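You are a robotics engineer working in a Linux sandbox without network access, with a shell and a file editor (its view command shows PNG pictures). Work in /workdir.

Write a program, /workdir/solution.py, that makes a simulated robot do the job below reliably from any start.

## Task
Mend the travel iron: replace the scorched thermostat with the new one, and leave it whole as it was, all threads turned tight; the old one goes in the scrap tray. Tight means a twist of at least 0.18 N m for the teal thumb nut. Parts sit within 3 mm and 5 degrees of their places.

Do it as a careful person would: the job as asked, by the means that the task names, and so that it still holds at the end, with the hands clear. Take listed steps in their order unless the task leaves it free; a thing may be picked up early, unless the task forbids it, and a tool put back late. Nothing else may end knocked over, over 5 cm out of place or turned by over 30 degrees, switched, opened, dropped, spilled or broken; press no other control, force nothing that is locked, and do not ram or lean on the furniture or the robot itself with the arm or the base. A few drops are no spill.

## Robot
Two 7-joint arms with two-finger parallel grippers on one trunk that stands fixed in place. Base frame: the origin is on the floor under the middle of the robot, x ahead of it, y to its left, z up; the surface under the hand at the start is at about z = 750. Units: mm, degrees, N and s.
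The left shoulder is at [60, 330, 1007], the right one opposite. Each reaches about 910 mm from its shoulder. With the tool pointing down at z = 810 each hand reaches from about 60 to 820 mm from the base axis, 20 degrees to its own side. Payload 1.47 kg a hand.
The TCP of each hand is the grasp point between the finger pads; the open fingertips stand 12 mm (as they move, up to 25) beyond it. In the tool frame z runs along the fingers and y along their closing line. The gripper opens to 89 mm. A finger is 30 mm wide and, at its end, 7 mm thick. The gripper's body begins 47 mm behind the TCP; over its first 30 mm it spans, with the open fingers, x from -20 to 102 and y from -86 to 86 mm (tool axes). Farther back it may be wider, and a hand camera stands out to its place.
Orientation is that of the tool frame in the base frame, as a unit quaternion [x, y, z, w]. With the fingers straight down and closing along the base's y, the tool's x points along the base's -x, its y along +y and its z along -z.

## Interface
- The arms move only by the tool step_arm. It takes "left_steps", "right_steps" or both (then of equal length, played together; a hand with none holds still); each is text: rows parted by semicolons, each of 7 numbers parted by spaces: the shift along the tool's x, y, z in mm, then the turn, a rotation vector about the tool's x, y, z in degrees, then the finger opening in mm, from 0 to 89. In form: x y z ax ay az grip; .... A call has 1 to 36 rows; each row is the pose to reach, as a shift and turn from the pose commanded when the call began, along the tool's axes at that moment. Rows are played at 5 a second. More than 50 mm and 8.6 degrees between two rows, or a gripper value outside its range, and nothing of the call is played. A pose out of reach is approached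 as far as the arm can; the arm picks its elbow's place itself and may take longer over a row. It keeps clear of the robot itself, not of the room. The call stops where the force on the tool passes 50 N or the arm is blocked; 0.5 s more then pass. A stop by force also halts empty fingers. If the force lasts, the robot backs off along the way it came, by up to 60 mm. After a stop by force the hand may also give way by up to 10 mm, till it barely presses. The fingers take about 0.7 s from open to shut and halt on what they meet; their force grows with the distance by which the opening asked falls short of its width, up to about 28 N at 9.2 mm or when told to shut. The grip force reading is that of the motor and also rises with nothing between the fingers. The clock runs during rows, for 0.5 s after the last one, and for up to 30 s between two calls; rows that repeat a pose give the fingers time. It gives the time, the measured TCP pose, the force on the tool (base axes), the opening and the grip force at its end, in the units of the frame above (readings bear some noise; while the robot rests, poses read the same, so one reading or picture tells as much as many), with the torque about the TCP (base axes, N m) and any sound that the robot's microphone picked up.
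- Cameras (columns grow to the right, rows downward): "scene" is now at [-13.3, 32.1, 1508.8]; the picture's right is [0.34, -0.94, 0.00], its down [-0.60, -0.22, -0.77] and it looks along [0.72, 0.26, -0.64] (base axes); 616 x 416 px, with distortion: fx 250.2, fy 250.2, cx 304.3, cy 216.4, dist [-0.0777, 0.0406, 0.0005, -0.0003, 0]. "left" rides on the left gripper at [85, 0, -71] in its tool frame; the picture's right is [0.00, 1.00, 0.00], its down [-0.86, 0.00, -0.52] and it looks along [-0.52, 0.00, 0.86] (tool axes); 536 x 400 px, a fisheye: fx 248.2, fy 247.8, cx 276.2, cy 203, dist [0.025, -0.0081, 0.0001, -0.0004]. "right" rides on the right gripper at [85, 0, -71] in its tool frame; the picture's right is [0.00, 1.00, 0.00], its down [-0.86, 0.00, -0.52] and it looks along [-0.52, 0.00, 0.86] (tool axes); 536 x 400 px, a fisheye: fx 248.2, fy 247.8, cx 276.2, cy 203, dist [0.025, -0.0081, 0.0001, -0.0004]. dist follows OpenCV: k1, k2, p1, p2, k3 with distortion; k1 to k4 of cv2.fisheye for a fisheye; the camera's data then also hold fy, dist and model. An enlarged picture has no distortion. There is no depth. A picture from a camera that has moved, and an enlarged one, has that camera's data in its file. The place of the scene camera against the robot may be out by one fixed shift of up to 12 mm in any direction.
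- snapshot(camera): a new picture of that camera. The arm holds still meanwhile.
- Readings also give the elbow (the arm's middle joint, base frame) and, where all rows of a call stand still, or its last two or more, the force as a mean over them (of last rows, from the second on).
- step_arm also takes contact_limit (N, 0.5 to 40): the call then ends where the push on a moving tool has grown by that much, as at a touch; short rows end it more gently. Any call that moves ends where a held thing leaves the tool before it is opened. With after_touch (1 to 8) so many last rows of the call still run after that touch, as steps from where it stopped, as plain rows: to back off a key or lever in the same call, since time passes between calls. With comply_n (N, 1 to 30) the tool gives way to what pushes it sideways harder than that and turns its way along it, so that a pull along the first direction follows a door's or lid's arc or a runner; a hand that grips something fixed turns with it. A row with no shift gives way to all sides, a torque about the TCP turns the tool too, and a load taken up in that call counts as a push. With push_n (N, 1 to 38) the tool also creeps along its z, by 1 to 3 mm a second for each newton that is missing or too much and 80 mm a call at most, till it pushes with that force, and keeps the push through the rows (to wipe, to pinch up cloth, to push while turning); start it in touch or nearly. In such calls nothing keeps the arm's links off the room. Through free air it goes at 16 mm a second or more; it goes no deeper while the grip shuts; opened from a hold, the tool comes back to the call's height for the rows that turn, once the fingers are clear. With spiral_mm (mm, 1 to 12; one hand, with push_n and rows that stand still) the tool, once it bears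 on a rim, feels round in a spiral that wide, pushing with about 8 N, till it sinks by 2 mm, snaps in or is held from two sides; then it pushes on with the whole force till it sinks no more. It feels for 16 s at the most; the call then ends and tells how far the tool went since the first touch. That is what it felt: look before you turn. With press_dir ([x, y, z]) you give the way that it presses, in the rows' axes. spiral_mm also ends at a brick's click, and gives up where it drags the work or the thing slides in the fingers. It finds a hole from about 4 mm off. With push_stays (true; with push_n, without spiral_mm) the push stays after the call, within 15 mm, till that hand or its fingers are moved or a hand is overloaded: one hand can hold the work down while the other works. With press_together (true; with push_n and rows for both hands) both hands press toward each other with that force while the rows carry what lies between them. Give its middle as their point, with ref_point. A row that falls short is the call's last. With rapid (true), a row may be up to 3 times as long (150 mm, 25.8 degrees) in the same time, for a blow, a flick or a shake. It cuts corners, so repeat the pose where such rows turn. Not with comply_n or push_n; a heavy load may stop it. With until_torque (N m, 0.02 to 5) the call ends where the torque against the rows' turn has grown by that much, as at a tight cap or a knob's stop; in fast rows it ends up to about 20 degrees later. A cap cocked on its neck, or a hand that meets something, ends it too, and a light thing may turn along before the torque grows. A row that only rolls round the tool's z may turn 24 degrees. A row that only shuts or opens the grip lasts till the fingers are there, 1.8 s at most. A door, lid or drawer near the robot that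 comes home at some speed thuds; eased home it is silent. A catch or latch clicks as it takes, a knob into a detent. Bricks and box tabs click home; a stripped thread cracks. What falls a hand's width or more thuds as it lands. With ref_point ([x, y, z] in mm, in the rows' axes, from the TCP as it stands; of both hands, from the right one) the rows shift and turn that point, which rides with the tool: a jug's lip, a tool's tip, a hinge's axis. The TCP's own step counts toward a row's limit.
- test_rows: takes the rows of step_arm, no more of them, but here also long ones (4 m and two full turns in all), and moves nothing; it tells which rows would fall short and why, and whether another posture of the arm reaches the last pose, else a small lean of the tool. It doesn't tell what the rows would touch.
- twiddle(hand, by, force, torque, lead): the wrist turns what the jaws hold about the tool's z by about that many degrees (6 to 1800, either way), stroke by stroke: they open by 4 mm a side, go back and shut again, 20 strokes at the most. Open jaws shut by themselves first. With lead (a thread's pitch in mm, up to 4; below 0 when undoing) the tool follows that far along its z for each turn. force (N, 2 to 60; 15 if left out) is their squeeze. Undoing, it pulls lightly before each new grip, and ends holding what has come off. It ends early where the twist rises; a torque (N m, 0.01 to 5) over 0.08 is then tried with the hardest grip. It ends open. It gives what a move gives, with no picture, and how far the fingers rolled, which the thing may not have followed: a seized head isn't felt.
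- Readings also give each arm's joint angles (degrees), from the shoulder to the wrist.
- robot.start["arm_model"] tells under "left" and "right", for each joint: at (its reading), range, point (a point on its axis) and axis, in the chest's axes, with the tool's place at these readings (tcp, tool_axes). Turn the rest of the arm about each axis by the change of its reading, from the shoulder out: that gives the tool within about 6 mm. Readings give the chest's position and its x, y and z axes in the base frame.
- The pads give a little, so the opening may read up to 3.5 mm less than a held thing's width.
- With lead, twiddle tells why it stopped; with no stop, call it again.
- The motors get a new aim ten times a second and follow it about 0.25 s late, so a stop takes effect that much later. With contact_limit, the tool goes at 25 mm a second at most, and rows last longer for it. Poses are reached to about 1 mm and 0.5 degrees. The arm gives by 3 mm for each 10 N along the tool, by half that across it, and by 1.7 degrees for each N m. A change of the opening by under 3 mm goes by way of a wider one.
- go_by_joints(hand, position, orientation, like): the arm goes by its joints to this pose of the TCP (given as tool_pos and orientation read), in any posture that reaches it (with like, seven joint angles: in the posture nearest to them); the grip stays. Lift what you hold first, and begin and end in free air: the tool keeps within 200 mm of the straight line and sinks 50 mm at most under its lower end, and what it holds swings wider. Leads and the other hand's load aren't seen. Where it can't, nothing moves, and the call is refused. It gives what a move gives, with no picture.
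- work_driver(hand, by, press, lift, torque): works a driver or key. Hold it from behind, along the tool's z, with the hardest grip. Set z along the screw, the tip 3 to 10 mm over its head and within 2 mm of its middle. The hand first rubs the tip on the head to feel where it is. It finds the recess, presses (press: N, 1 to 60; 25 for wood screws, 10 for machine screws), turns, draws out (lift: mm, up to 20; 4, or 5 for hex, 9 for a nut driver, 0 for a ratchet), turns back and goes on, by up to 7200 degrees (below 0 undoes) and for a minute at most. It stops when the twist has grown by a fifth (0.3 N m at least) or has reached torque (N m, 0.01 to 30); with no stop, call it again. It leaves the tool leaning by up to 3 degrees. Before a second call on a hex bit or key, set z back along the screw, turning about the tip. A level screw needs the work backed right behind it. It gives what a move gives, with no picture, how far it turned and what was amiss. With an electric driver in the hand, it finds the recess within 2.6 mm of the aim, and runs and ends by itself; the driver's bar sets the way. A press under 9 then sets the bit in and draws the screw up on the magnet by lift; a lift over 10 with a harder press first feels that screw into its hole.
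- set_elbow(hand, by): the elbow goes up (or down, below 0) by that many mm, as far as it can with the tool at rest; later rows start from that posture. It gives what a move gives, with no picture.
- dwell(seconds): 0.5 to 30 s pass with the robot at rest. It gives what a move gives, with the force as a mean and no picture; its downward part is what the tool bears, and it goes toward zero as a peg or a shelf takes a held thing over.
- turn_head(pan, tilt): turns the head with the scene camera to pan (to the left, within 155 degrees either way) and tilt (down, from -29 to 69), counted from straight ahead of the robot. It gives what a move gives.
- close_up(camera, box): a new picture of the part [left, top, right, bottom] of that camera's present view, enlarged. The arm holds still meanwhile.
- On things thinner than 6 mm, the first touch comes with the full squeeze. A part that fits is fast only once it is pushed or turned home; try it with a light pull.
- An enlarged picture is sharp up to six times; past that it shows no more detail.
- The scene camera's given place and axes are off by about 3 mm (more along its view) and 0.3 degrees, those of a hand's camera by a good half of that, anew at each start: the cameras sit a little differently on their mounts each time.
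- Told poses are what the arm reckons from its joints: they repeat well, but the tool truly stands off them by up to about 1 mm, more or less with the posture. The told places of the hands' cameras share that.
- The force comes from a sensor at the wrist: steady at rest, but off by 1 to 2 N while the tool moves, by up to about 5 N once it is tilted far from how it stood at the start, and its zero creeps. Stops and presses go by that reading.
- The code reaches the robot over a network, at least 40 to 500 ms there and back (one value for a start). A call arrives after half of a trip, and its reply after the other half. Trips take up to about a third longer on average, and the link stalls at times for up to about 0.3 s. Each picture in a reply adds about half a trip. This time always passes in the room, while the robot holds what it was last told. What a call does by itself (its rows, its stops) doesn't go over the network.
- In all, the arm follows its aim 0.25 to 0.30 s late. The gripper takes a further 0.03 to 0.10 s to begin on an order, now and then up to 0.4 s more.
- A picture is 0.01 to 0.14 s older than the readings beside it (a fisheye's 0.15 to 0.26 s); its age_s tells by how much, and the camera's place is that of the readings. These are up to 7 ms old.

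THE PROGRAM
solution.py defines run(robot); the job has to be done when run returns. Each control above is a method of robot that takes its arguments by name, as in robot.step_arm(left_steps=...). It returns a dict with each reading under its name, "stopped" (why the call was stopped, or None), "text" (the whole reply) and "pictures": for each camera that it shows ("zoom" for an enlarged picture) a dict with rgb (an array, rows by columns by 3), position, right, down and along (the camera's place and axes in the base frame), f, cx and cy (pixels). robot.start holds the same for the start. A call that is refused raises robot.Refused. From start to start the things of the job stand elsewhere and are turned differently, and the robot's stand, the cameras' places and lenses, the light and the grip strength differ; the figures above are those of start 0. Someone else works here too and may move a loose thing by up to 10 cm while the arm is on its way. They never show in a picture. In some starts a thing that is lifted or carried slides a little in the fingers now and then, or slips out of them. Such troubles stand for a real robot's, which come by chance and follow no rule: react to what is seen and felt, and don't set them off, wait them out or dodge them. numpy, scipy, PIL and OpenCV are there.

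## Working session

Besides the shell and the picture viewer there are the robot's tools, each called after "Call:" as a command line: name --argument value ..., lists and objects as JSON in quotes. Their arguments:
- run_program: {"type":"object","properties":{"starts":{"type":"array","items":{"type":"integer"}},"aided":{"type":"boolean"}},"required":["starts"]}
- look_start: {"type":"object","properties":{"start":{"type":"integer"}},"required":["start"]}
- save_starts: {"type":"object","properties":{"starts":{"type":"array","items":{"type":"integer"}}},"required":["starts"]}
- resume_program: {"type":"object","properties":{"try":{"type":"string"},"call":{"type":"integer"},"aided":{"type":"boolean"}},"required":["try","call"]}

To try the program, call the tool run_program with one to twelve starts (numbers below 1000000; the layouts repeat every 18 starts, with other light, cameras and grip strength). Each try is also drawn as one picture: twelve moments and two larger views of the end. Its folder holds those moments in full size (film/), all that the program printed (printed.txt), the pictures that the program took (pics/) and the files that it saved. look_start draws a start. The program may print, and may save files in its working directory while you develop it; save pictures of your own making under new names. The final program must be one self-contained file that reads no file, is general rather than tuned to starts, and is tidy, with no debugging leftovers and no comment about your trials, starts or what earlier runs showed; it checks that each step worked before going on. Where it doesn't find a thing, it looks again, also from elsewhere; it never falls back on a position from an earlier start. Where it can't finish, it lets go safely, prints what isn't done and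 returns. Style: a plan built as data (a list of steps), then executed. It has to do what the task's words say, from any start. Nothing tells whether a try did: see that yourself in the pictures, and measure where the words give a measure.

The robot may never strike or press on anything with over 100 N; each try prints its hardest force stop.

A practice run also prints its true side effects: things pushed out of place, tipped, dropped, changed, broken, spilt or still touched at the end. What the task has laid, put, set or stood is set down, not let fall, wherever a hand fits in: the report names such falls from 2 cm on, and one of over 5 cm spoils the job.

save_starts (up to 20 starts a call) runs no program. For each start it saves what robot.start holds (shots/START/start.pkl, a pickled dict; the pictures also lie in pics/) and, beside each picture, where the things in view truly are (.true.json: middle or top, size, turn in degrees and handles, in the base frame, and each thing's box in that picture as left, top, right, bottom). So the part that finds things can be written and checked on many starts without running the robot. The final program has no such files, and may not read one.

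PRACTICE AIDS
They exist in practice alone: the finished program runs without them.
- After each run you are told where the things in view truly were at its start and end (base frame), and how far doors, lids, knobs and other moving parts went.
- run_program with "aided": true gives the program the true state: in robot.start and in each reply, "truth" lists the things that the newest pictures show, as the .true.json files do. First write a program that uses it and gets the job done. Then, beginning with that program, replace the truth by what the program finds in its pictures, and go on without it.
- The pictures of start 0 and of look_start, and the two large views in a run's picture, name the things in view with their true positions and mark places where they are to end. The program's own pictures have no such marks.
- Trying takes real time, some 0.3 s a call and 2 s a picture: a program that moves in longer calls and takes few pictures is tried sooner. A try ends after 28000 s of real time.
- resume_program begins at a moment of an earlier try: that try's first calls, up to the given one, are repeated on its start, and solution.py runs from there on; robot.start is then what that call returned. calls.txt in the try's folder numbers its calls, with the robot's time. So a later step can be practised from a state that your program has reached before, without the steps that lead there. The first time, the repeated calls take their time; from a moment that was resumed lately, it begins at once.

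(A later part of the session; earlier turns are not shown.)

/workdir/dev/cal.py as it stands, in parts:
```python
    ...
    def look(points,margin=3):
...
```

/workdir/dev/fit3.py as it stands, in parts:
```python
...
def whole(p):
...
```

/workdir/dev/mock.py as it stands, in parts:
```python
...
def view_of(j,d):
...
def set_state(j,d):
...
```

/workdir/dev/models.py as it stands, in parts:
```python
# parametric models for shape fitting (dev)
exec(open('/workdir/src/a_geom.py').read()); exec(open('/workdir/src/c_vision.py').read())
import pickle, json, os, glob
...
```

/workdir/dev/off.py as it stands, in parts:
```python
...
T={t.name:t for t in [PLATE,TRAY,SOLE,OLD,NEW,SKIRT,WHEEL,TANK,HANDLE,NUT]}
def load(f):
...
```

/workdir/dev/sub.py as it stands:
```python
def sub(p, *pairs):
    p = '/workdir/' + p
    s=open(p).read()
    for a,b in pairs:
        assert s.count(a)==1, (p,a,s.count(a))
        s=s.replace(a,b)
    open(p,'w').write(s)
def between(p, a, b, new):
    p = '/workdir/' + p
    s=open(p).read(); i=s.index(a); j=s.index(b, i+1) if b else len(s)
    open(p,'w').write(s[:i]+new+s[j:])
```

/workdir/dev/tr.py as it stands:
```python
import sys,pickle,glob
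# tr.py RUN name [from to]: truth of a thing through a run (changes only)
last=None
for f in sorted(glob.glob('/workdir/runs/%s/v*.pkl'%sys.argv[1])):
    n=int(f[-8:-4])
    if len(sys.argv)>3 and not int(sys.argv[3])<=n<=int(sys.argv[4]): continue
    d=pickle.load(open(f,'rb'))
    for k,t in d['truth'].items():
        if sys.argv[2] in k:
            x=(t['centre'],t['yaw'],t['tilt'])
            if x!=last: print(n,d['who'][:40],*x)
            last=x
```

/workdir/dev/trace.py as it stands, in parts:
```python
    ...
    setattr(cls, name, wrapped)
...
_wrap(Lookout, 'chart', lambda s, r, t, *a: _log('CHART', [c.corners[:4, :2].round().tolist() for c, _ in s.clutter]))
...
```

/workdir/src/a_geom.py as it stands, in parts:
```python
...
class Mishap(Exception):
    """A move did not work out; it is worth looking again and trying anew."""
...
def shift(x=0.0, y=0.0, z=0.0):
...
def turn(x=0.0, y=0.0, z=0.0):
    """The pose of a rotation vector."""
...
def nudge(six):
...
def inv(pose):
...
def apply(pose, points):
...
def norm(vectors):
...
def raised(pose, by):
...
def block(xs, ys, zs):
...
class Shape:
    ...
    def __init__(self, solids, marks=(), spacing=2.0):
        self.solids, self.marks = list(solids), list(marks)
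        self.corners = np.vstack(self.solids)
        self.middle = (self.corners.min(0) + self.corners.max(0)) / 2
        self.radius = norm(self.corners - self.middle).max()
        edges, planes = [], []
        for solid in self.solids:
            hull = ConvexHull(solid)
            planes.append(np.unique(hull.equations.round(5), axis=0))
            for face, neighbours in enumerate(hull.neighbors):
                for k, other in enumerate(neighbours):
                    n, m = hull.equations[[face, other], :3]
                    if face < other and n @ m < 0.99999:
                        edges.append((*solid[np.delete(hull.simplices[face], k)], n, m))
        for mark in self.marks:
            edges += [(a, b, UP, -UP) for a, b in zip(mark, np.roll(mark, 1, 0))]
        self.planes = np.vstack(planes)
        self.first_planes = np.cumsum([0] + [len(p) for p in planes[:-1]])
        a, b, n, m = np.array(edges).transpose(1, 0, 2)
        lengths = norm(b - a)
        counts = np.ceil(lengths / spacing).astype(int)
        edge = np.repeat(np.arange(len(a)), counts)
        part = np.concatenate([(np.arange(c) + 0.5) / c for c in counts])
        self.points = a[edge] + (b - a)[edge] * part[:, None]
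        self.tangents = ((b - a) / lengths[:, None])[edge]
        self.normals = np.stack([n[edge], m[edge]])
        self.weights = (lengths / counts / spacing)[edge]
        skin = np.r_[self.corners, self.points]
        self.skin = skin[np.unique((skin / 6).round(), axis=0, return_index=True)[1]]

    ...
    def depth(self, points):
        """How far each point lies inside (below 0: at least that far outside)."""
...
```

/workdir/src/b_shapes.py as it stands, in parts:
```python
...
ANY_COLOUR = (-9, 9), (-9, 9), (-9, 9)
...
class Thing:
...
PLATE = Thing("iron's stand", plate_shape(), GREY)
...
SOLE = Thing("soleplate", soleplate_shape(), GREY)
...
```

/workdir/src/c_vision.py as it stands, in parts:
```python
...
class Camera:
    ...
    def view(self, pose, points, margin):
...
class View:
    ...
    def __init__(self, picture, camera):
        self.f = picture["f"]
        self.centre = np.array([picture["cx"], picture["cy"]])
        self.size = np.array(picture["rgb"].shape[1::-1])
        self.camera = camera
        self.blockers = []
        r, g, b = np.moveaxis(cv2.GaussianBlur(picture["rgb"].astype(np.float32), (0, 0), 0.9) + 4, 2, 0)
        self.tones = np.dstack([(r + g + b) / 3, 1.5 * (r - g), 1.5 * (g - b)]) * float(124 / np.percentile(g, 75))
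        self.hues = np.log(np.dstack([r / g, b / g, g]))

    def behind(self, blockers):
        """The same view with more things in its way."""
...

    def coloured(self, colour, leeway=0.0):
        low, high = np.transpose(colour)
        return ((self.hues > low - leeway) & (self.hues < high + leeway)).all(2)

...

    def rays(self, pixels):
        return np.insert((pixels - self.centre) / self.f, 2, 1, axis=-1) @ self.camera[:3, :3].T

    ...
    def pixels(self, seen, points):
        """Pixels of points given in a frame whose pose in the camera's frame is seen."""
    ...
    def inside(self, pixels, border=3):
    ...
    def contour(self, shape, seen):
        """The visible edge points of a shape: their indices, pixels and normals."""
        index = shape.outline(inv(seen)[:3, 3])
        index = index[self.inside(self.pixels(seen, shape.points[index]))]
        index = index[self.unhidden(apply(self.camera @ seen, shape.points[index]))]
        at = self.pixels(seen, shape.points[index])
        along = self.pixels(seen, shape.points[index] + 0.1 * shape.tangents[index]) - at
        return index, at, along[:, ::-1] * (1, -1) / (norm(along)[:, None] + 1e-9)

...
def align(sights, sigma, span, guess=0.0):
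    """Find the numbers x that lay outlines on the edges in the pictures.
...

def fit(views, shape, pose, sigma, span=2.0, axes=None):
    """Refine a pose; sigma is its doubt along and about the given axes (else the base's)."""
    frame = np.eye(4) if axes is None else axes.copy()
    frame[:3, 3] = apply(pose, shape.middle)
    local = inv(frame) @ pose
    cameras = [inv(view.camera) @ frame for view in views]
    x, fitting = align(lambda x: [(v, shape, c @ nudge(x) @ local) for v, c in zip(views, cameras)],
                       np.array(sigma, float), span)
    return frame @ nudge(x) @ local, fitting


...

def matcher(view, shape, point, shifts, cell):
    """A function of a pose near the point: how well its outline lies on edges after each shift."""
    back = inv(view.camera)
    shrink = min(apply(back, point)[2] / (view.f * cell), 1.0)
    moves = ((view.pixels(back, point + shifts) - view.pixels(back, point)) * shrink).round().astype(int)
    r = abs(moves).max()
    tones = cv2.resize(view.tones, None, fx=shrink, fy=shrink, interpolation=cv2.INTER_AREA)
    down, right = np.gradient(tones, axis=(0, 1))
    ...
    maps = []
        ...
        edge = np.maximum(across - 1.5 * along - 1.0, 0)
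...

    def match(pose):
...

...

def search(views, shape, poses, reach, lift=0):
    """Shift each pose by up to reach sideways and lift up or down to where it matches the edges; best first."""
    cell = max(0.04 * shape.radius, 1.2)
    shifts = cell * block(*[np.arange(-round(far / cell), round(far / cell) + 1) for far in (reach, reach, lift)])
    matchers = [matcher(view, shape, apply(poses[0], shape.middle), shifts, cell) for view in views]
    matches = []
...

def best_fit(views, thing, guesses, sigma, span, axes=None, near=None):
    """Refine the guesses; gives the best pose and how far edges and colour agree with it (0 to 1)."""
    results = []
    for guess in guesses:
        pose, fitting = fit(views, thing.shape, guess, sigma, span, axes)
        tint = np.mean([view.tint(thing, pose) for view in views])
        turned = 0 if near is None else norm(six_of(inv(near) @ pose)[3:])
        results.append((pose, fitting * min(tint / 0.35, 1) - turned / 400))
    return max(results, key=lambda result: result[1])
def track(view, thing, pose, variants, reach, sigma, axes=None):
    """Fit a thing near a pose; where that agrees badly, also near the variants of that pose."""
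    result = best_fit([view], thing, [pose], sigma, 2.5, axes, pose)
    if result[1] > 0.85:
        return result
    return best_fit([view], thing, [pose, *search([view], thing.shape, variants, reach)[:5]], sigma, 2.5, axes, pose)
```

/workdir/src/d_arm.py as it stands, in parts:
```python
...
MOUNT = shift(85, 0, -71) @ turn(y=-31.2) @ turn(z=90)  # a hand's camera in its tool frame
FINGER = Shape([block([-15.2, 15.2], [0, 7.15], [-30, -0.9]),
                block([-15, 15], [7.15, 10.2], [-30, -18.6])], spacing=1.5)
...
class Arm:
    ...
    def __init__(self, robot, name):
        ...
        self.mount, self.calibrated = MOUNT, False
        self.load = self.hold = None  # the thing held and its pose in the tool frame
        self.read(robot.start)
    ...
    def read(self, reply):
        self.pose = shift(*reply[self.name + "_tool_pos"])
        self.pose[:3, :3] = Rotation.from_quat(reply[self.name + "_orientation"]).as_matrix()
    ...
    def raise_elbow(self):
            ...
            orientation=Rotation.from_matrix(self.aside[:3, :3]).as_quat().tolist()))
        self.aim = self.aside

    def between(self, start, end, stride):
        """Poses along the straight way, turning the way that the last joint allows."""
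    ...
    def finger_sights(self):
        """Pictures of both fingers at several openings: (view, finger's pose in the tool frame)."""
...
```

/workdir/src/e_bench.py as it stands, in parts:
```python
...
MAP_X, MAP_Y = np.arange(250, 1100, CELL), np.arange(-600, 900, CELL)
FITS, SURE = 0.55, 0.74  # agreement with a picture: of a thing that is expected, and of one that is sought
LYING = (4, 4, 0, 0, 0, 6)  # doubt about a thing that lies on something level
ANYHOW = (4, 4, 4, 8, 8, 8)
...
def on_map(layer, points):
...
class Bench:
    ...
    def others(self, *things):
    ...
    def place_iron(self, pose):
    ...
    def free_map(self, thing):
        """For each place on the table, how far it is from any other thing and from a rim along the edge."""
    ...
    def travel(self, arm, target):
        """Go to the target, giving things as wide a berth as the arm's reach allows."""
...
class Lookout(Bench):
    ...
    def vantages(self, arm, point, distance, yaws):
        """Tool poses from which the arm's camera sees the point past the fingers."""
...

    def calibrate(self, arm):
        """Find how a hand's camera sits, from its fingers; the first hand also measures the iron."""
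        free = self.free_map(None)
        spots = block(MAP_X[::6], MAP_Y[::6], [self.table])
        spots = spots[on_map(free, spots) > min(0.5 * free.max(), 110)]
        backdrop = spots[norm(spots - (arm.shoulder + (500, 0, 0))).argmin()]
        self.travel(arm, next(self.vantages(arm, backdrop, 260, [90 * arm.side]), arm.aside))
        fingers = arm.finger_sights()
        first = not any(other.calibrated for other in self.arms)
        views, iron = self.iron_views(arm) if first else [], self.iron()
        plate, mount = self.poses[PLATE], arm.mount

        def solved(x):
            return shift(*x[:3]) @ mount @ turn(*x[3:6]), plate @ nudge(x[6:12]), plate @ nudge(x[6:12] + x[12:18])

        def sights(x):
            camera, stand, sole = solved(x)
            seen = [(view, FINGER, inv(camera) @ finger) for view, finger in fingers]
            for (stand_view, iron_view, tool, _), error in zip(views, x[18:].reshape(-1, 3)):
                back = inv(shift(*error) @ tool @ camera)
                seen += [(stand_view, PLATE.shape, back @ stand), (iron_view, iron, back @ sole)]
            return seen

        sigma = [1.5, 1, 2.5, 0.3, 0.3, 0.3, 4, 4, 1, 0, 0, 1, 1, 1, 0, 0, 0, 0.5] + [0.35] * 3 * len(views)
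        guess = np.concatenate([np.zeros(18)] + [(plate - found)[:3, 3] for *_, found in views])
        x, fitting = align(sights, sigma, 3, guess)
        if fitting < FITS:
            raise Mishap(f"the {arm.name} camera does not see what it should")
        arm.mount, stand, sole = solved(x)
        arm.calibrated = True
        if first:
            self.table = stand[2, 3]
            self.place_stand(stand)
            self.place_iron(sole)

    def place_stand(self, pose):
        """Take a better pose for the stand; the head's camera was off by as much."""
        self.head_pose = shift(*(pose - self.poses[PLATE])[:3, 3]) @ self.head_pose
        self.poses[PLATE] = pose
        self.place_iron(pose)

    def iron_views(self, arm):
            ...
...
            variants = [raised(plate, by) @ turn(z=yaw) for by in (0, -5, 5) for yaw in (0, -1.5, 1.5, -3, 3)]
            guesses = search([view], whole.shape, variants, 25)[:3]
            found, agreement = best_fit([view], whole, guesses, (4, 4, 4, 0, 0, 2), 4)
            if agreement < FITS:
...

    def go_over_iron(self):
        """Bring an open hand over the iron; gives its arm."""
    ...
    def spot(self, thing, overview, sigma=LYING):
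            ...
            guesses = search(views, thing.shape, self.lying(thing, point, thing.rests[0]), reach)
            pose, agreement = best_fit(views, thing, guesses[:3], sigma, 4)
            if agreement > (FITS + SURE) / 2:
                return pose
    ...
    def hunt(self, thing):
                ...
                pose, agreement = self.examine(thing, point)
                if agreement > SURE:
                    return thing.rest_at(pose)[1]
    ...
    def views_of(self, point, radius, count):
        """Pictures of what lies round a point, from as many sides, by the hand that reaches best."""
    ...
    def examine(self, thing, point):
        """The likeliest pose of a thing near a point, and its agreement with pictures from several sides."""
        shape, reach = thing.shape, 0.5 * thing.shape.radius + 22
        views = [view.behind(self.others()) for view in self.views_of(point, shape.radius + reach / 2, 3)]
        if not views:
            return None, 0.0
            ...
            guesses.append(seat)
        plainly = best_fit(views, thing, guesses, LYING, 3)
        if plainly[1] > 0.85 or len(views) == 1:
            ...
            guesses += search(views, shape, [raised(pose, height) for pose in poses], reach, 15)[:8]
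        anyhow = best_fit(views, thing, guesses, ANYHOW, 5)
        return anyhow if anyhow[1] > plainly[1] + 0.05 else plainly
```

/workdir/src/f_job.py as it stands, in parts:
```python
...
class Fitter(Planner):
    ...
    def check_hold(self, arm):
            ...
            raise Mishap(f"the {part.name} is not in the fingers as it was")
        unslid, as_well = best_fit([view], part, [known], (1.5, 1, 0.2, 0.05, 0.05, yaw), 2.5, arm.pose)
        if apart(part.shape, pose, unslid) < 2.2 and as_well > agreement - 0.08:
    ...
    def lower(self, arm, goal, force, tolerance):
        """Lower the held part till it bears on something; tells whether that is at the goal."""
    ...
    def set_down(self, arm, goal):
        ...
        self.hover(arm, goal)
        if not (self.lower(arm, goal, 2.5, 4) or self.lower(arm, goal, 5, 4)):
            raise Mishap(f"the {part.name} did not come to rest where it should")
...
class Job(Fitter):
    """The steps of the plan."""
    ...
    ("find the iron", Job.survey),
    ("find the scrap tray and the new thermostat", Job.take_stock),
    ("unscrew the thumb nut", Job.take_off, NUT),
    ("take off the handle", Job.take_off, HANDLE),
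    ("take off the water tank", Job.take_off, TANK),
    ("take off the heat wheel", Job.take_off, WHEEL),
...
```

```bash
cd /workdir && cat > /tmp/e.py <<'EOF'
exec(open('/workdir/dev/sub.py').read())
sub('src/a_geom.py',
('''        edges, planes = [], []
''','''        self.grain = max(0.04 * self.radius, 1.2)  # the step in which it is searched for
        edges, planes = [], []
'''))
sub('src/c_vision.py',
('def fit(views, shape, pose, sigma, span=2.0, axes=None):','def fit(views, shape, pose, sigma, span, axes):'),
('def matcher(view, shape, point, shifts, cell):','def matcher(view, shape, point, shifts):'),
('(view.f * cell)','(view.f * shape.grain)'),
('''    cell = max(0.04 * shape.radius, 1.2)
    shifts = cell * block(*[np.arange(-round(far / cell), round(far / cell) + 1) for far in (reach, reach, lift)])
''','''    counts = np.round(np.array([reach, reach, lift]) / shape.grain)
    shifts = shape.grain * block(*[np.arange(-count, count + 1) for count in counts])
'''),
('shape.middle), shifts, cell) for','shape.middle), shifts) for'),
('def best_fit(views, thing, guesses, sigma, span, axes=None, near=None):','def best_fit(views, thing, guesses, sigma, axes=None, near=None, rough=True):'),
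('''    for guess in guesses:
        pose, fitting''','''    for guess, span in itertools.product(guesses, [2.5, 3 + thing.shape.grain] if rough else [2.5]):
        pose, fitting'''),
('''[pose], sigma, 2.5, axes, pose)''','''[pose], sigma, axes, pose, rough=False)'''),
('''[:5]], sigma, 2.5, axes, pose)''','''[:5]], sigma, axes, pose)'''))
sub('src/e_bench.py',
('(4, 4, 4, 0, 0, 2), 4)','(4, 4, 4, 0, 0, 2))'),
('''            variants = [raised(plate, by) @ turn(z=yaw) for by in (0, -5, 5) for yaw in (0, -1.5, 1.5, -3, 3)]
            guesses = search([view], whole.shape, variants, 25)[:3]
''','''            guesses = search([view], whole.shape, [plate @ turn(z=yaw) for yaw in (-2, 0, 2)], 25)
'''),
('guesses[:3], sigma, 4)','guesses[:3], sigma)'),('guesses, LYING, 3)','guesses, LYING)'),('guesses, ANYHOW, 5)','guesses, ANYHOW)'))
sub('src/f_job.py',('0.05, yaw), 2.5, arm.pose)','0.05, yaw), arm.pose, rough=False)'))
EOF
python /tmp/e.py; grep -n "best_fit" dev/trace.py | cut -c1-200; OMP_NUM_THREADS=1 python dev/cal.py 013 015 016 017 018 019 020 > /tmp/cal.out; sort -k3 /tmp/cal.out | head -2; awk '{print $(NF-2)}' /tmp/cal.out | sort | uniq -c | tr '\n' ' '
dev/f.sh 020_start30 255 342 "FIT.*(check_hold|measure_iron|refresh)|feel<lower" 200 | sed -E 's/\{.contact_limit.: /{/; s/tint 1.00 n 1.1//; s/check_hold<//; s/feel<lower l//; s/thermostat//' | cut -c1-125 | head -24
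```

```text
46:_best_fit = best_fit
47:def best_fit(views, thing, guesses, *a, **k):
48:    t0 = _time.process_time(); found, q = _best_fit(views, thing, guesses, *a, **k); shape = thing.shape
019_21 q 0.86 68 75 79 81 62 62 78 89 97 83 80 92 mount -2.4 +1.6 +1.1 plate -0.3 +0.2 748.8 -0.02 err 0.3 cpu 4
013_12 q 0.87 78 81 86 87 72 72 79 91 91 88 81 91 mount -1.1 -1.5 -0.4 plate +0.2 +0.5 748.9 -0.04 err 0.3 cpu 3
     10 0.2      24 0.3      13 0.4       5 0.5       1 0.6       1 0.7 [263 614] FIT measure_iron iron q 0.96  mid [643.61 104.05 812.82] yaw 90.7 tilt 0.0  ERR [0.61 0.05 -0.18] yaw -89.0 tilt 0
[274 637] FIT refresh  q 0.74 tint 0.68 n 1/1 mid [655.1 -85.08 768.87] yaw 107.7 tilt 0.0  ERR [0.1 0.92 -1.13] yaw 107.0 ti
[274 637] FIT refresh  q 1.00 tint 0.71 n 6/1 mid [654.49 -83.14 768.87] yaw 107.9 tilt 0.0  ERR [-0.51 2.86 -1.13] yaw 107.0
[281 649] FIT check_hold  q 1.00  mid [654.45 -85.17 819.84] yaw 107.4 tilt 0.0  ERR [-0.55 0.83 1.84] yaw 107.0 tilt 0
[281 649] FIT pick  q 0.99  mid [653.81 -83.23 817.58] yaw 107.5 tilt 0.0  ERR [-1.19 2.77 -0.42] yaw 107.0 tilt 0
[285 656] FIT check_hold  q 1.00  mid [643.66 82.12 849.82] yaw 90.7 tilt 0.2  ERR [-0.34 1.12 1.82] yaw 90.0 tilt 0
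[285 656] FIT hover  q 1.00  mid [643.66 82.06 849.89] yaw 90.7 tilt 0.1  ERR [-0.34 1.06 1.89] yaw 90.0 tilt 0
[288 662] feel<lower r [643.9 84.8 804.5] yaw 91.0 lean 0.0 F [0.3 -0.2 0.0] w 22.1 g 28.4 {3.5} STOP
[290 663] FIT check_hold  q 1.00  mid [643.84 82.78 794.19] yaw 90.7 tilt 0.2  ERR [-0.16 1.78 2.19] yaw 91.0 tilt 0
[290 663] FIT lower  q 1.00  mid [643.85 82.73 794.25] yaw 90.7 tilt 0.1  ERR [-0.15 1.73 2.25] yaw 91.0 tilt 0
[292 667] feel<lower r [643.8 83.9 804.6] yaw 91.0 lean 0.0 F [-0.1 -0.2 0.6] w 22.1 g 28.0 {6} STOP
[294 668] FIT check_hold  q 1.00  mid [643.74 81.89 794.27] yaw 90.8 tilt 0.2  ERR [-0.26 0.89 2.27] yaw 91.0 tilt 0
[294 668] FIT lower  q 1.00  mid [643.75 81.86 794.31] yaw 90.7 tilt 0.1  ERR [-0.25 0.86 2.31] yaw 91.0 tilt 0
[296 671] feel<lower r [643.8 84.7 804.4] yaw 90.9 lean 0.0 F [0.0 -0.7 0.2] w 22.1 g 27.9 {6} STOP
[298 672] FIT check_hold  q 1.00  mid [643.88 82.64 794.09] yaw 90.8 tilt 0.3  ERR [-0.12 1.64 2.09] yaw 91.0 tilt 0
[298 672] FIT lower  q 1.00  mid [643.87 82.65 794.09] yaw 90.8 tilt 0.1  ERR [-0.13 1.65 2.09] yaw 91.0 tilt 0
[300 675] feel<lower r [643.8 83.5 804.5] yaw 91.0 lean 0.0 F [0.4 0.7 0.9] w 22.1 g 27.8 {6} STOP
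[302 676] FIT check_hold  q 1.00  mid [643.75 81.47 794.2] yaw 90.8 tilt 0.2  ERR [-0.25 1.47 2.2] yaw 91.0 tilt 0
[302 676] FIT lower  q 1.00  mid [643.75 81.49 794.18] yaw 90.8 tilt 0.1  ERR [-0.25 1.49 2.18] yaw 91.0 tilt 0
[304 679] feel<lower r [644.0 84.4 807.2] yaw 90.9 lean 0.1 F [-0.6 -0.9 -0.6] w 22.1 g 27.9 {6} STOP
[306 680] FIT check_hold  q 1.00  mid [644.04 82.61 797.] yaw 90.8 tilt 0.1  ERR [0.04 1.61 2.] yaw 91.0 tilt 0
[306 680] FIT lower  q 1.00  mid [644.04 82.56 797.05] yaw 90.8 tilt 0.1  ERR [0.04 1.56 2.05] yaw 91.0 tilt 0
[308 683] feel<lower r [643.4 83.9 804.3] yaw 91.0 lean 0.0 F [0.2 -0.3 0.2] w 22.1 g 27.9 {6} STOP
[310 684] FIT check_hold  q 1.00  mid [643.34 81.86 794.] yaw 90.9 tilt 0.2  ERR [-0.66 1.86 2.] yaw 91.0 tilt 0
```

```bash
cd /workdir && python dev/tr.py 020_start30 "new thermostat" | awk '$1>=280 && $1<=440' | sed -E 's/view<look<//' | cut -c1-70 | uniq -f2 | head -30; python dev/tr.py 020_start30 "soleplate" | awk '$1>=255 && $1<=440' | uniq -f2| sed -E 's/view<look<//' | head -12; grep -h "CAL right" runs/019_*/log.txt runs/020_*/log.txt | sed -E 's/ +/ /g; s/plate.*//'; for r in runs/019_* runs/020_*; do python - $r <<'P'
import re,sys
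arm='l';out=[]
for l in open(sys.argv[1]+'/log.txt'):
    m=re.search(r'(feel|go|rest)<\S+ ([lr]) \[',l)
    if m: arm=m[2]
    m=re.search(r'FIT track<(refresh|check_hold).*thermostat q (\S+).*ERR \[(.*?)\]',l)
    if m and arm=='r' and float(m[2])>0.85 : out.append(m[1][0]+'(%s)'%','.join('%.1f'%float(v) for v in m[3].split()))
if any(o[0]=='c' for o in out): print(sys.argv[1][-2:],' '.join(out[:5]))
P
done
```

```text
281 check_hold<pick [655.0, -86.0, 818.0] 107.0 0
285 check_hold<hover [644.0, 81.0, 848.0] 90.0 0
290 check_hold<lower [644.0, 81.0, 792.0] 91.0 0
302 check_hold<lower [644.0, 80.0, 792.0] 91.0 0
306 check_hold<lower [644.0, 81.0, 795.0] 91.0 0
310 check_hold<lower [644.0, 80.0, 792.0] 91.0 0
314 check_hold<lower [644.0, 80.0, 795.0] 91.0 0
318 check_hold<lower [644.0, 82.0, 797.0] 91.0 0
322 check_hold<lower [643.0, 80.0, 792.0] 91.0 0
326 check_hold<lower [645.0, 81.0, 792.0] 90.0 1
330 check_hold<lower [644.0, 81.0, 792.0] 91.0 0
334 check_hold<lower [644.0, 80.0, 792.0] 91.0 0
338 check_hold<lower [644.0, 81.0, 793.0] 90.0 1
342 check_hold<lower [644.0, 81.0, 792.0] 90.0 0
359 view<scene_view<take_stock<recover [520.0, 79.0, 770.0] 90.0 0
404 check_hold<pick [520.0, 79.0, 818.0] 90.0 0
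408 check_hold<hover [644.0, 80.0, 854.0] 90.0 0
419 measure_iron<insert [644.0, 81.0, 790.0] 90.0 0
294 check_hold<lower [643.0, 103.0, 813.0] -89.0 0
306 check_hold<lower [644.0, 103.0, 813.0] -90.0 0
314 check_hold<lower [643.0, 102.0, 813.0] -89.0 0
318 check_hold<lower [644.0, 102.0, 813.0] -90.0 0
326 check_hold<lower [644.0, 103.0, 813.0] -90.0 0
[217 541] CAL right [ 0.96 -0.17 -1.11] [ 0.03 -0.06 0. ] 
[230 518] CAL right [-1.72 1.35 3.39] [ 0.28 0.12 -0.12] 
[189 484] CAL right [ 3.4 1.38 -3.57] [ 0.3 0. -0.02] 
[255 599] CAL right [-1.03 -0.25 2.6 ] [ 0.3 -0.15 -0.04] 
[216 492] CAL right [-0.77 -0.86 1.87] [ 0.07 -0.14 -0.03] 
[216 492] CAL right [ 0.02 -0.1 -0.73] [ 0.1 -0.07 0. ] 
[224 544] CAL right [-1.59 -0.9 0.27] [-0.14 -0.1 0.12] 
[214 498] CAL right [0.71 0.39 2.61] [ 0.51 0.11 -0.04] 
[243 567] CAL right [-0.16 0.82 0.49] [ 0.04 0.06 -0.09] 
[226 514] CAL right [ 2.59 -2.33 -2.02] [ 0.27 -0.15 0.19] 
[265 553] CAL right [-1.89 -0.62 1.69] [ 0.12 -0.11 -0.11] 
[217 516] CAL right [-0.15 -0.04 -0.03] [ 0.18 0.02 -0.23] 
[188 435] CAL right [0.85 2.21 2.64] [0.31 0.13 0.13] 
21 r(-0.6,2.0,-1.3) c(-0.3,1.3,-0.1) c(-0.6,1.1,-1.1) r(0.1,1.6,-1.3)
22 r(-0.3,0.9,-1.4) c(-0.7,0.1,0.1) c(0.3,0.2,0.1) r(0.1,0.9,-1.4)
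24 r(0.7,1.3,-1.1) c(0.1,-0.2,0.9) c(0.3,-0.7,1.0) r(0.0,0.5,-1.1)
25 r(-0.5,-0.5,0.1) c(-0.1,-0.6,0.4) c(-0.9,0.1,-0.2) r(-0.5,-0.2,0.1)
26 r(-0.5,1.0,-1.5) c(0.1,0.2,0.0) r(0.1,-0.4,-1.5) r(-0.5,-0.5,1.0) c(-0.6,0.5,-0.9)
27 r(0.9,0.5,-1.6) c(-0.1,0.0,0.9) c(0.3,-0.0,0.3) r(-0.4,0.2,-1.6)
30 r(-0.7,2.9,-1.1) c(-0.6,1.4,2.0) c(-0.3,0.2,1.5) r(-1.5,1.6,-1.1) r(-0.5,2.9,-1.1)
31 r(-0.6,0.2,-1.0) c(-0.0,-0.2,-0.6) c(0.3,-0.6,0.1) r(0.4,0.0,-1.0)
33 r(-0.9,1.3,-0.7) c(-1.2,0.7,-0.5) c(-0.8,0.7,-0.3) r(-0.2,0.9,-0.7)
34 r(-0.6,1.2,-1.2) c(-0.6,0.5,-0.1) c(-1.2,0.8,0.1) r(-1.4,1.4,-1.2)
44 r(0.7,0.1,-1.3) c(0.4,0.3,-0.8) c(0.3,-0.4,-0.5) r(0.7,0.2,-1.3)
45 r(0.0,-1.7,-0.9) c(-0.7,-1.3,-2.1) r(0.6,-2.0,-0.9)
51 r(0.3,-0.2,0.8) c(1.0,0.3,0.6) c(0.4,-0.4,0.8) r(0.6,-0.3,0.8)
```

```bash
cd /workdir && cat > /tmp/e.py <<'EOF'
exec(open('/workdir/dev/sub.py').read())
sub('src/d_arm.py',
('''        self.load = self.hold = None''','''        self.bias = np.eye(4)  # what its readings lack to agree with the other arm's
        self.load = self.hold = None'''),
('self.pose = shift(*reply[self.name + "_tool_pos"])','self.pose = self.bias @ shift(*reply[self.name + "_tool_pos"])'),
('        self.aim = self.aside\n','        self.aim = self.bias @ self.aside\n'))
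between('src/e_bench.py','    def calibrate(self, arm):','    def go_over_iron(self):','''    def calibrate(self, arm):
        """Find how a hand's camera sits; the first hand measures the stand, and the other is matched to that."""
        free = self.free_map(None)
        spots = block(MAP_X[::6], MAP_Y[::6], [self.table])
        spots = spots[on_map(free, spots) > min(0.5 * free.max(), 110)]
        backdrop = spots[norm(spots - (arm.shoulder + (500, 0, 0))).argmin()]
        self.travel(arm, next(self.vantages(arm, backdrop, 260, [90 * arm.side]), arm.aside))
        fingers, views = arm.finger_sights(), list(self.iron_views(arm))
        first = not any(other.calibrated for other in self.arms)
        if first and not views:
            raise Mishap("the iron is not where it seemed to be")
        arm.mount, stand, sole = self.reconcile(fingers, views)
        arm.calibrated = True
        error = shift(*(stand - self.poses[PLATE])[:3, 3])
        if first:
            self.head_pose, self.poses[PLATE], self.table = error @ self.head_pose, stand, stand[2, 3]
            self.place_iron(sole)
        else:
            arm.bias, arm.aim = inv(error), inv(error) @ arm.aim

    def iron_views(self, arm):
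        """Pictures of the iron from several sides: (view, tool pose, the stand's pose by that view alone)."""
        whole, plate = Thing("iron", self.iron(PLATE), ANY_COLOUR), self.poses[PLATE]
        for side in (180, 90, 0):
            yaws = self.heading + side + np.array([0, -30, 30])
            tool = next(self.vantages(arm, apply(plate, (0, 0, 50)), 205, yaws), None)
            if tool is None:
                continue
            self.travel(arm, tool)
            view = arm.look(apply(plate, whole.shape.skin))
            guesses = search([view], whole.shape, [plate @ turn(z=yaw) for yaw in (-2, 0, 2)], 25)
            found, agreement = best_fit([view], whole, guesses, (4, 4, 4, 0, 0, 2))
            if agreement > FITS:
                plate = found
                yield view, arm.pose, found

    def reconcile(self, fingers, views):
        """The poses of the camera in its tool, of the stand and of the iron that suit all these pictures."""
        plate, iron = views[-1][2] if views else self.poses[PLATE], self.iron()

        def solved(x):
            return shift(*x[:3]) @ MOUNT @ turn(*x[3:6]), plate @ nudge(x[6:12]), plate @ nudge(x[6:12] + x[12:18])

        def sights(x):
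            camera, stand, sole = solved(x)
            seen = [(view, FINGER, inv(camera) @ finger) for view, finger in fingers]
            for (view, tool, found), error in zip(views, x[18:].reshape(-1, 3)):
                back = inv(shift(*error) @ tool @ camera)
                seen += [(view.behind([(iron, found)]), PLATE.shape, back @ stand), (view, iron, back @ sole)]
            return seen

        sigma = [1.5, 1, 2.5, 0.3, 0.3, 0.3, 4, 4, 2, 0, 0, 1, 1, 1, 0, 0, 0, 0.5] + [0.35] * 3 * len(views)
        guess = np.concatenate([np.zeros(18)] + [(plate - found)[:3, 3] for *_, found in views])
        x, fitting = align(sights, sigma, 3, guess)
        if fitting < FITS:
            raise Mishap("a hand's camera does not see what it should")
        return solved(x)

''')
sub('src/f_job.py',('self.lower(arm, goal, 2.5, 4) or self.lower(arm, goal, 5, 4)','self.lower(arm, goal, 2.5, 4) or self.lower(arm, goal, 5, 7)'))
EOF
python /tmp/e.py; OMP_NUM_THREADS=1 python dev/cal.py 013 019 020 > /tmp/cal.out; sort -k3 /tmp/cal.out | head -2; awk '{print $(NF-2)}' /tmp/cal.out | sort | uniq -c | tr '\n' ' '; echo; dev/f.sh 020_start32 285 304 "FIT|feel<|ROUTE" 150;  python dev/tr.py 020_start32 skirt | awk '$1>=280 && $1<=400' | uniq -f2 | sed -E 's/view<look<//' | head
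```

```text
019_21 q 0.86 66 75 79 81 62 62 78 89 97 83 80 92 mount -2.4 +1.6 +1.1 plate -0.3 +0.2 748.8 -0.02 err 0.3 cpu 3
013_12 q 0.87 78 81 86 87 72 71 79 91 91 88 81 91 mount -1.1 -1.5 -0.4 plate +0.2 +0.5 748.9 -0.04 err 0.3 cpu 3
     10 0.2      11 0.3      10 0.4       4 0.5       1 0.7 
[292 638] FIT measure_iron iron q 0.95 tint 1.00 n 1/1 mid [542.23 203.16 812.59] yaw 89.8 tilt 0.0  ERR [0.23 0.16 -0.41] yaw -90.0 tilt 0
[294 639] FIT refresh thermostat q 1.00 tint 0.68 n 1/1 mid [542.38 181.22 788.64] yaw 89.8 tilt 0.0  ERR [-0.62 0.22 -1.36] yaw 90.0 tilt 0
[294 639] ROUTE skirt left grip [-14. 0. 45. 0. 0. 0.] to [542.23 203.21 762.09 -0. -0. 89.76] True cpu 0.0
[299 647] FIT refresh skirt q 0.88 tint 0.96 n 1/1 mid [650.02 459.93 766.69] yaw 89.8 tilt 0.0  ERR [0.02 -0.07 -1.31] yaw -90.0 tilt 0
[302 653] feel<grasp l [650.9 445.9 802.9] yaw 89.8 lean 0.2 F [-0.4 0.4 2.1] w 68.1 g 0.1 {'contact_limit': 6} STOP

311 view<scene_view<take_stock<recover [700.0, 439.0, 768.0] -92.0 0
355 check_hold<pick [699.0, 439.0, 815.0] -92.0 0
359 check_hold<hover [543.0, 203.0, 906.0] -90.0 0
371 measure_iron<insert [543.0, 203.0, 781.0] -90.0 0
```

```bash
cd /workdir; python - <<'P'
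import re,glob
from scipy.spatial.transform import Rotation as R
import numpy as np
acc=[];rej=[]
for f in sorted(glob.glob('runs/01[789]_*/log.txt')+glob.glob('runs/020_*/log.txt')):
    if 'start51' in f: continue
    for l in open(f):
        m=re.search(r'EXAMINE .*?(\w+) \[.*?\] q (\S+) \[(.*?)\]',l)
        if m:
            q=float(m[2]); (acc if q>0.74 else rej).append((q,m[1][:3]))
print(' '.join('%s%d'%(n,q*100) for q,n in sorted(acc))); print(' '.join('%s%d'%(n,q*100) for q,n in sorted(rej)))
P
grep -h EXAMINE runs/020_start51/log.txt | grep -o "q 0\.[0-9]*" | tr '\n' ' '
```

```text
tan76 han78 nut78 han79 han81 ski82 tan82 han83 han84 ski84 tan84 tan84 han85 ski85 tan85 tan85 nut86 tan86 han87 nut87 tan87 tan87 nut88 ski88 ski88 tan88 han89 ski89 han90 han90 tan90 the90 nut91 han93 han93 whe93 han94 han95 han95 han95 han95 nut96 nut96 nut97 the97 the97 the97 han98 nut98 the99
the73
q 0.70 q 0.77 q 0.70 q 0.78 q 0.65 q 0.80 q 0.70 q 0.82 q 0.71 q 0.74 q 0.72 q 0.04 q 0.14 q 0.75 q 0.70 q 0.78 q 0.69 q 0.72 q 0.74 q 0.04 q 0.13 q 0.04 q 0.95 
```

```bash
cd /workdir && cat > /tmp/e.py <<'EOF'
exec(open('/workdir/dev/sub.py').read())
sub('src/c_vision.py',
('''        results.append((pose, fitting * min(tint / 0.35, 1) - turned / 400))''',
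'''        results.append((pose, fitting * min(tint / 0.35, 1) - views[0].buried(thing.shape, pose) - turned / 400))'''),
('''    def rays(self, pixels):''','''    def buried(self, shape, pose):
        """The share of a shape's edges that would lie deep in the blockers."""
        return sum((other.depth(apply(inv(at) @ pose, shape.skin)) > 3.5).mean() for other, at in self.blockers)

    def rays(self, pixels):'''))
EOF
python /tmp/e.py; cat > dev/exa.py <<'EOF'
"""replay examine() on recorded views: python dev/exa.py RUN... ; with NEG=1 also sought things that are not there"""
exec(open('/workdir/dev/mock.py').read())
import re,multiprocessing
def one(a):
    run,n,name,point,q0=a
    fs=[]
    for f in sorted(glob.glob(run+'/v*.pkl'))[::-1]:
        k=int(f[-8:-4])
        if k>n: continue
        if len(fs)==3 or 'examine' not in pickle.load(open(f,'rb'))['who']: break
        fs.append(f)
    ds=[load(f) for f in fs[::-1]]; j=Job(R); set_state(j,ds[0])
    for f in sorted(glob.glob(run+'/v*.pkl'))[:12]:
        d=load(f)
        if d['arm']==ds[0]['arm']: view_of(j,d)
    vs=[]
    for d in ds: set_state(j,d); vs.append(view_of(j,d))
    j.views_of=lambda *a: vs; t=time.process_time()
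    p,q=j.examine(T[name],point)
    return '%s %d %s %.2f>%.2f z%.0f cpu%.0f'%(run[-2:],n,name[-4:],q0,q,apply(p,T[name].shape.middle)[2],time.process_time()-t)
jobs=[]
for a in sys.argv[1:]:
  for run in sorted(glob.glob('/workdir/runs/%s*'%a)):
    k=0
    for l in open(run+'/log.txt'):
        m=re.match(r'\[(\d+).*EXAMINE (.*?) \[(.*?)\] q (\S+)',l)
        if m and k<8: k+=1; jobs.append((run,int(m[1]),m[2],np.array(m[3].split(),float),float(m[4])))
cv2.setNumThreads(1)
with multiprocessing.Pool(2) as P: print(' | '.join(P.map(one,jobs,1)))
EOF
OMP_NUM_THREADS=1 timeout 560 python dev/exa.py 019 020
```

```text
24 296 kirt 0.85>0.85 z767 cpu1 | 25 105 ndle 0.93>0.93 z768 cpu3 | 25 437 tank 0.76>0.76 z767 cpu14 | 26 269 stat 0.97>0.97 z771 cpu12 | 26 336 stat 0.97>0.97 z771 cpu12 | 26 404 stat 0.97>0.97 z771 cpu12 | 28 118 ndle 0.95>0.95 z767 cpu3 | 28 326 kirt 0.88>0.88 z767 cpu1 | 28 436 tank 0.90>0.90 z771 cpu13 | 29 188 kirt 0.84>0.84 z781 cpu47 | 29 417 ndle 0.95>0.95 z768 cpu3 | 30 81  nut 0.96>0.97 z758 cpu1 | 30 381 stat 0.90>0.90 z769 cpu2 | 30 464 kirt 0.89>0.89 z767 cpu1 | 30 573 tank 0.87>0.86 z765 cpu3 | 32 147 tank 0.87>0.87 z765 cpu3 | 32 333 kirt 0.88>0.88 z767 cpu1 | 32 442 tank 0.84>0.84 z765 cpu14 | 33 197 kirt 0.82>0.82 z780 cpu44 | 35 52 stat 0.73>0.74 z840 cpu22 | 35 73 stat 0.99>0.99 z771 cpu13 | 44 85  nut 0.96>0.96 z758 cpu1 | 44 478 ndle 0.95>0.95 z767 cpu3 | 51 433 tank 0.70>0.70 z767 cpu14 | 51 447 tank 0.77>0.55 z773 cpu34 | 51 482 tank 0.70>0.71 z771 cpu14 | 51 497 tank 0.78>0.64 z770 cpu31 | 51 533 tank 0.65>0.66 z768 cpu15 | 51 548 tank 0.80>0.53 z770 cpu33 | 51 584 tank 0.70>0.73 z771 cpu14 | 51 598 tank 0.82>0.65 z769 cpu32
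```

```bash
cd /workdir && cat > dev/neg.py <<'EOF'
"""false-positive scores: seek things that are not there, in recorded views of the iron"""
exec(open('/workdir/dev/mock.py').read())
import multiprocessing
def one(a):
    run,who,upto,name=a; run='/workdir/runs/'+run
    fs=[f for f in sorted(glob.glob(run+'/v*.pkl')) if int(f[-8:-4])<=upto and who in pickle.load(open(f,'rb'))['who']][-3:]
    ds=[load(f) for f in fs]; j=Job(R); set_state(j,ds[0])
    for f in sorted(glob.glob(run+'/v*.pkl'))[:12]:
        d=load(f)
        if d['arm']==ds[0]['arm']: view_of(j,d)
    later=load([f for f in sorted(glob.glob(run+'/v*.pkl')) if f>fs[-1]][0]) if who=='iron_views' else ds[-1]
    vs=[]
    for d in ds:
        set_state(j,d); d['camera']=d['arms'][d['arm']]['pose']@later['arms'][d['arm']]['mount']; vs.append(view_of(j,d))
    set_state(j,later); j.views_of=lambda *a: vs; th=replace(T[name])
    p,q=j.examine(th,apply(j.poses[SOLE]@th.seat,th.shape.middle))
    return '%s %s %.2f %s'%(run[-2:],name[-4:],q,apply(inv(j.poses[SOLE])@p,th.shape.middle).round().astype(int).tolist())
jobs=[(r,w,u,n) for r,w,u,ns in [('020_start35','examine',52,['new thermostat']),('019_start23','iron_views',40,['new thermostat']),('019_start27','iron_views',40,['new thermostat']),('019_start19','iron_views',40,['new thermostat']),('020_start51','examine',447,['thumb nut','water tank','new thermostat','handle']),('020_start51','examine',598,['thumb nut','water tank'])] for n in ns]
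cv2.setNumThreads(1)
with multiprocessing.Pool(2) as P: print(' | '.join(P.map(one,jobs,1)))
EOF
OMP_NUM_THREADS=1 timeout 560 python dev/neg.py
```

```text
35 stat 0.79 [-37, 1, 91] | 23 stat 0.52 [-13, 7, 94] | 27 stat 0.27 [-17, 32, 92] | 19 stat 0.66 [-26, 2, 90] | 51  nut 0.61 [7, 28, 25] | 51 tank 0.64 [50, 7, 22] | 51 stat 0.53 [-22, -1, 53] | 51 ndle 0.56 [7, 37, 7] | 51  nut 0.68 [6, 28, 22] | 51 tank 0.63 [31, 11, 22]
```

```bash
cd /workdir && cp -r src /tmp/src_pre_blind && cat > /tmp/e.py <<'EOF'
exec(open('/workdir/dev/sub.py').read())
sub('src/c_vision.py',
('''        self.blockers = []
''','''        self.blockers = []
        self.blind = np.zeros(self.size[::-1], np.uint8)  # where edges do not count
'''),
('''    def coloured(self, colour, leeway=0.0):''','''    def between_blockers(self):
        """The same view, blind to the edges that its blockers account for."""
        view, blind = copy.copy(self), self.blind.copy()
        for k, (shape, pose) in enumerate(self.blockers):
            view.blockers, seen = self.blockers[:k] + self.blockers[k + 1:], inv(self.camera) @ pose
            index, at, _ = view.contour(shape, seen)
            for pixel, depth in zip(at.astype(int).tolist(), apply(seen, shape.points[index])[:, 2]):
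                cv2.circle(blind, pixel, round(1.3 * self.f / max(depth, 30)), 1, -1)
        view.blockers, view.blind = self.blockers, blind
        return view

    def coloured(self, colour, leeway=0.0):'''),
('''        index = index[self.inside(self.pixels(seen, shape.points[index]))]
''','''        index = index[self.inside(self.pixels(seen, shape.points[index]))]
        columns, rows = self.pixels(seen, shape.points[index]).astype(int).T
        index = index[self.blind[rows, columns] == 0]
'''))
sub('src/e_bench.py',
('''        views = [view.behind(self.others()) for view in self.views_of(point, shape.radius + reach / 2, 3)]
''','''        views = [view.behind(self.others()).between_blockers()
                 for view in self.views_of(point, shape.radius + reach / 2, 3)]
'''))
EOF
python /tmp/e.py; OMP_NUM_THREADS=1 timeout 560 python dev/neg.py
```

```text
35 stat 0.50 [-37, -8, 96] | 23 stat 0.17 [-36, 28, 89] | 27 stat 0.09 [-32, 26, 103] | 19 stat 0.13 [-26, 4, 63] | 51  nut 0.69 [51, 12, 26] | 51 tank 0.54 [41, 4, 35] | 51 stat 0.40 [-21, 8, 53] | 51 ndle 0.47 [7, 37, 7] | 51  nut 0.71 [52, 10, 39] | 51 tank 0.64 [40, 4, 36]
```

```bash
cd /workdir && sed -i 's/ - views\[0\].buried(thing.shape, pose) - turned/ - 3 * views[0].buried(thing.shape, pose) - turned/' src/c_vision.py; OMP_NUM_THREADS=1 timeout 560 python dev/neg.py
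```

```text
35 stat 0.47 [-37, -8, 96] | 23 stat 0.17 [-36, 28, 89] | 27 stat 0.09 [-32, 26, 103] | 19 stat 0.12 [-23, 29, 99] | 51  nut 0.49 [18, -28, 56] | 51 tank 0.48 [33, 0, 69] | 51 stat 0.30 [-20, 7, 57] | 51 ndle 0.33 [-24, -43, 49] | 51  nut 0.48 [24, -29, 67] | 51 tank 0.49 [34, 0, 67]
```

```bash
cd /workdir && OMP_NUM_THREADS=1 timeout 560 python dev/exa.py 019 020_start3 020_start4
```

```text
24 296 kirt 0.85>0.85 z767 cpu1 | 25 105 ndle 0.93>0.93 z768 cpu2 | 25 437 tank 0.76>0.76 z767 cpu12 | 26 269 stat 0.97>0.97 z771 cpu10 | 26 336 stat 0.97>0.97 z771 cpu11 | 26 404 stat 0.97>0.97 z771 cpu11 | 28 118 ndle 0.95>0.95 z767 cpu3 | 28 326 kirt 0.88>0.88 z767 cpu1 | 28 436 tank 0.90>0.90 z771 cpu12 | 29 188 kirt 0.84>0.83 z781 cpu35 | 29 417 ndle 0.95>0.95 z768 cpu3 | 30 81  nut 0.96>0.97 z758 cpu1 | 30 381 stat 0.90>0.90 z769 cpu1 | 30 464 kirt 0.89>0.89 z767 cpu1 | 30 573 tank 0.87>0.86 z765 cpu2 | 32 147 tank 0.87>0.87 z765 cpu2 | 32 333 kirt 0.88>0.88 z767 cpu1 | 32 442 tank 0.84>0.84 z765 cpu12 | 33 197 kirt 0.82>0.81 z780 cpu36 | 35 52 stat 0.73>0.51 z848 cpu18 | 35 73 stat 0.99>0.99 z771 cpu11 | 44 85  nut 0.96>0.96 z758 cpu1 | 44 478 ndle 0.95>0.95 z767 cpu3
```

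```bash
cd /workdir && cat > /tmp/e.py <<'EOF'
exec(open('/workdir/dev/sub.py').read())
sub('src/e_bench.py',('FITS, SURE = 0.55, 0.74','FITS, SURE = 0.55, 0.66'),('agreement > (FITS + SURE) / 2','agreement > SURE'))
EOF
python /tmp/e.py; grep -n "'CAL'" dev/trace.py | cut -c1-260; sed -i "s/_log('CAL', arm.name,/_log('CAL', arm.name, 'bias', arm.bias[:3, 3],/" dev/trace.py; python build.py final && python dev/lint.py; python build.py dev
```

```text
68:_wrap(Lookout, 'calibrate', lambda s, r, t, arm: _log('CAL', arm.name, (arm.mount - MOUNT)[:3, 3], six_of(inv(MOUNT) @ arm.mount)[3:], 'plate', six_of(s.poses[PLATE]), 'sole', six_of(s.poses[SOLE]), 'cpu %.1f' % t))
unused globals ['run']
unused attrs []
unknown attrs set()
long []
```

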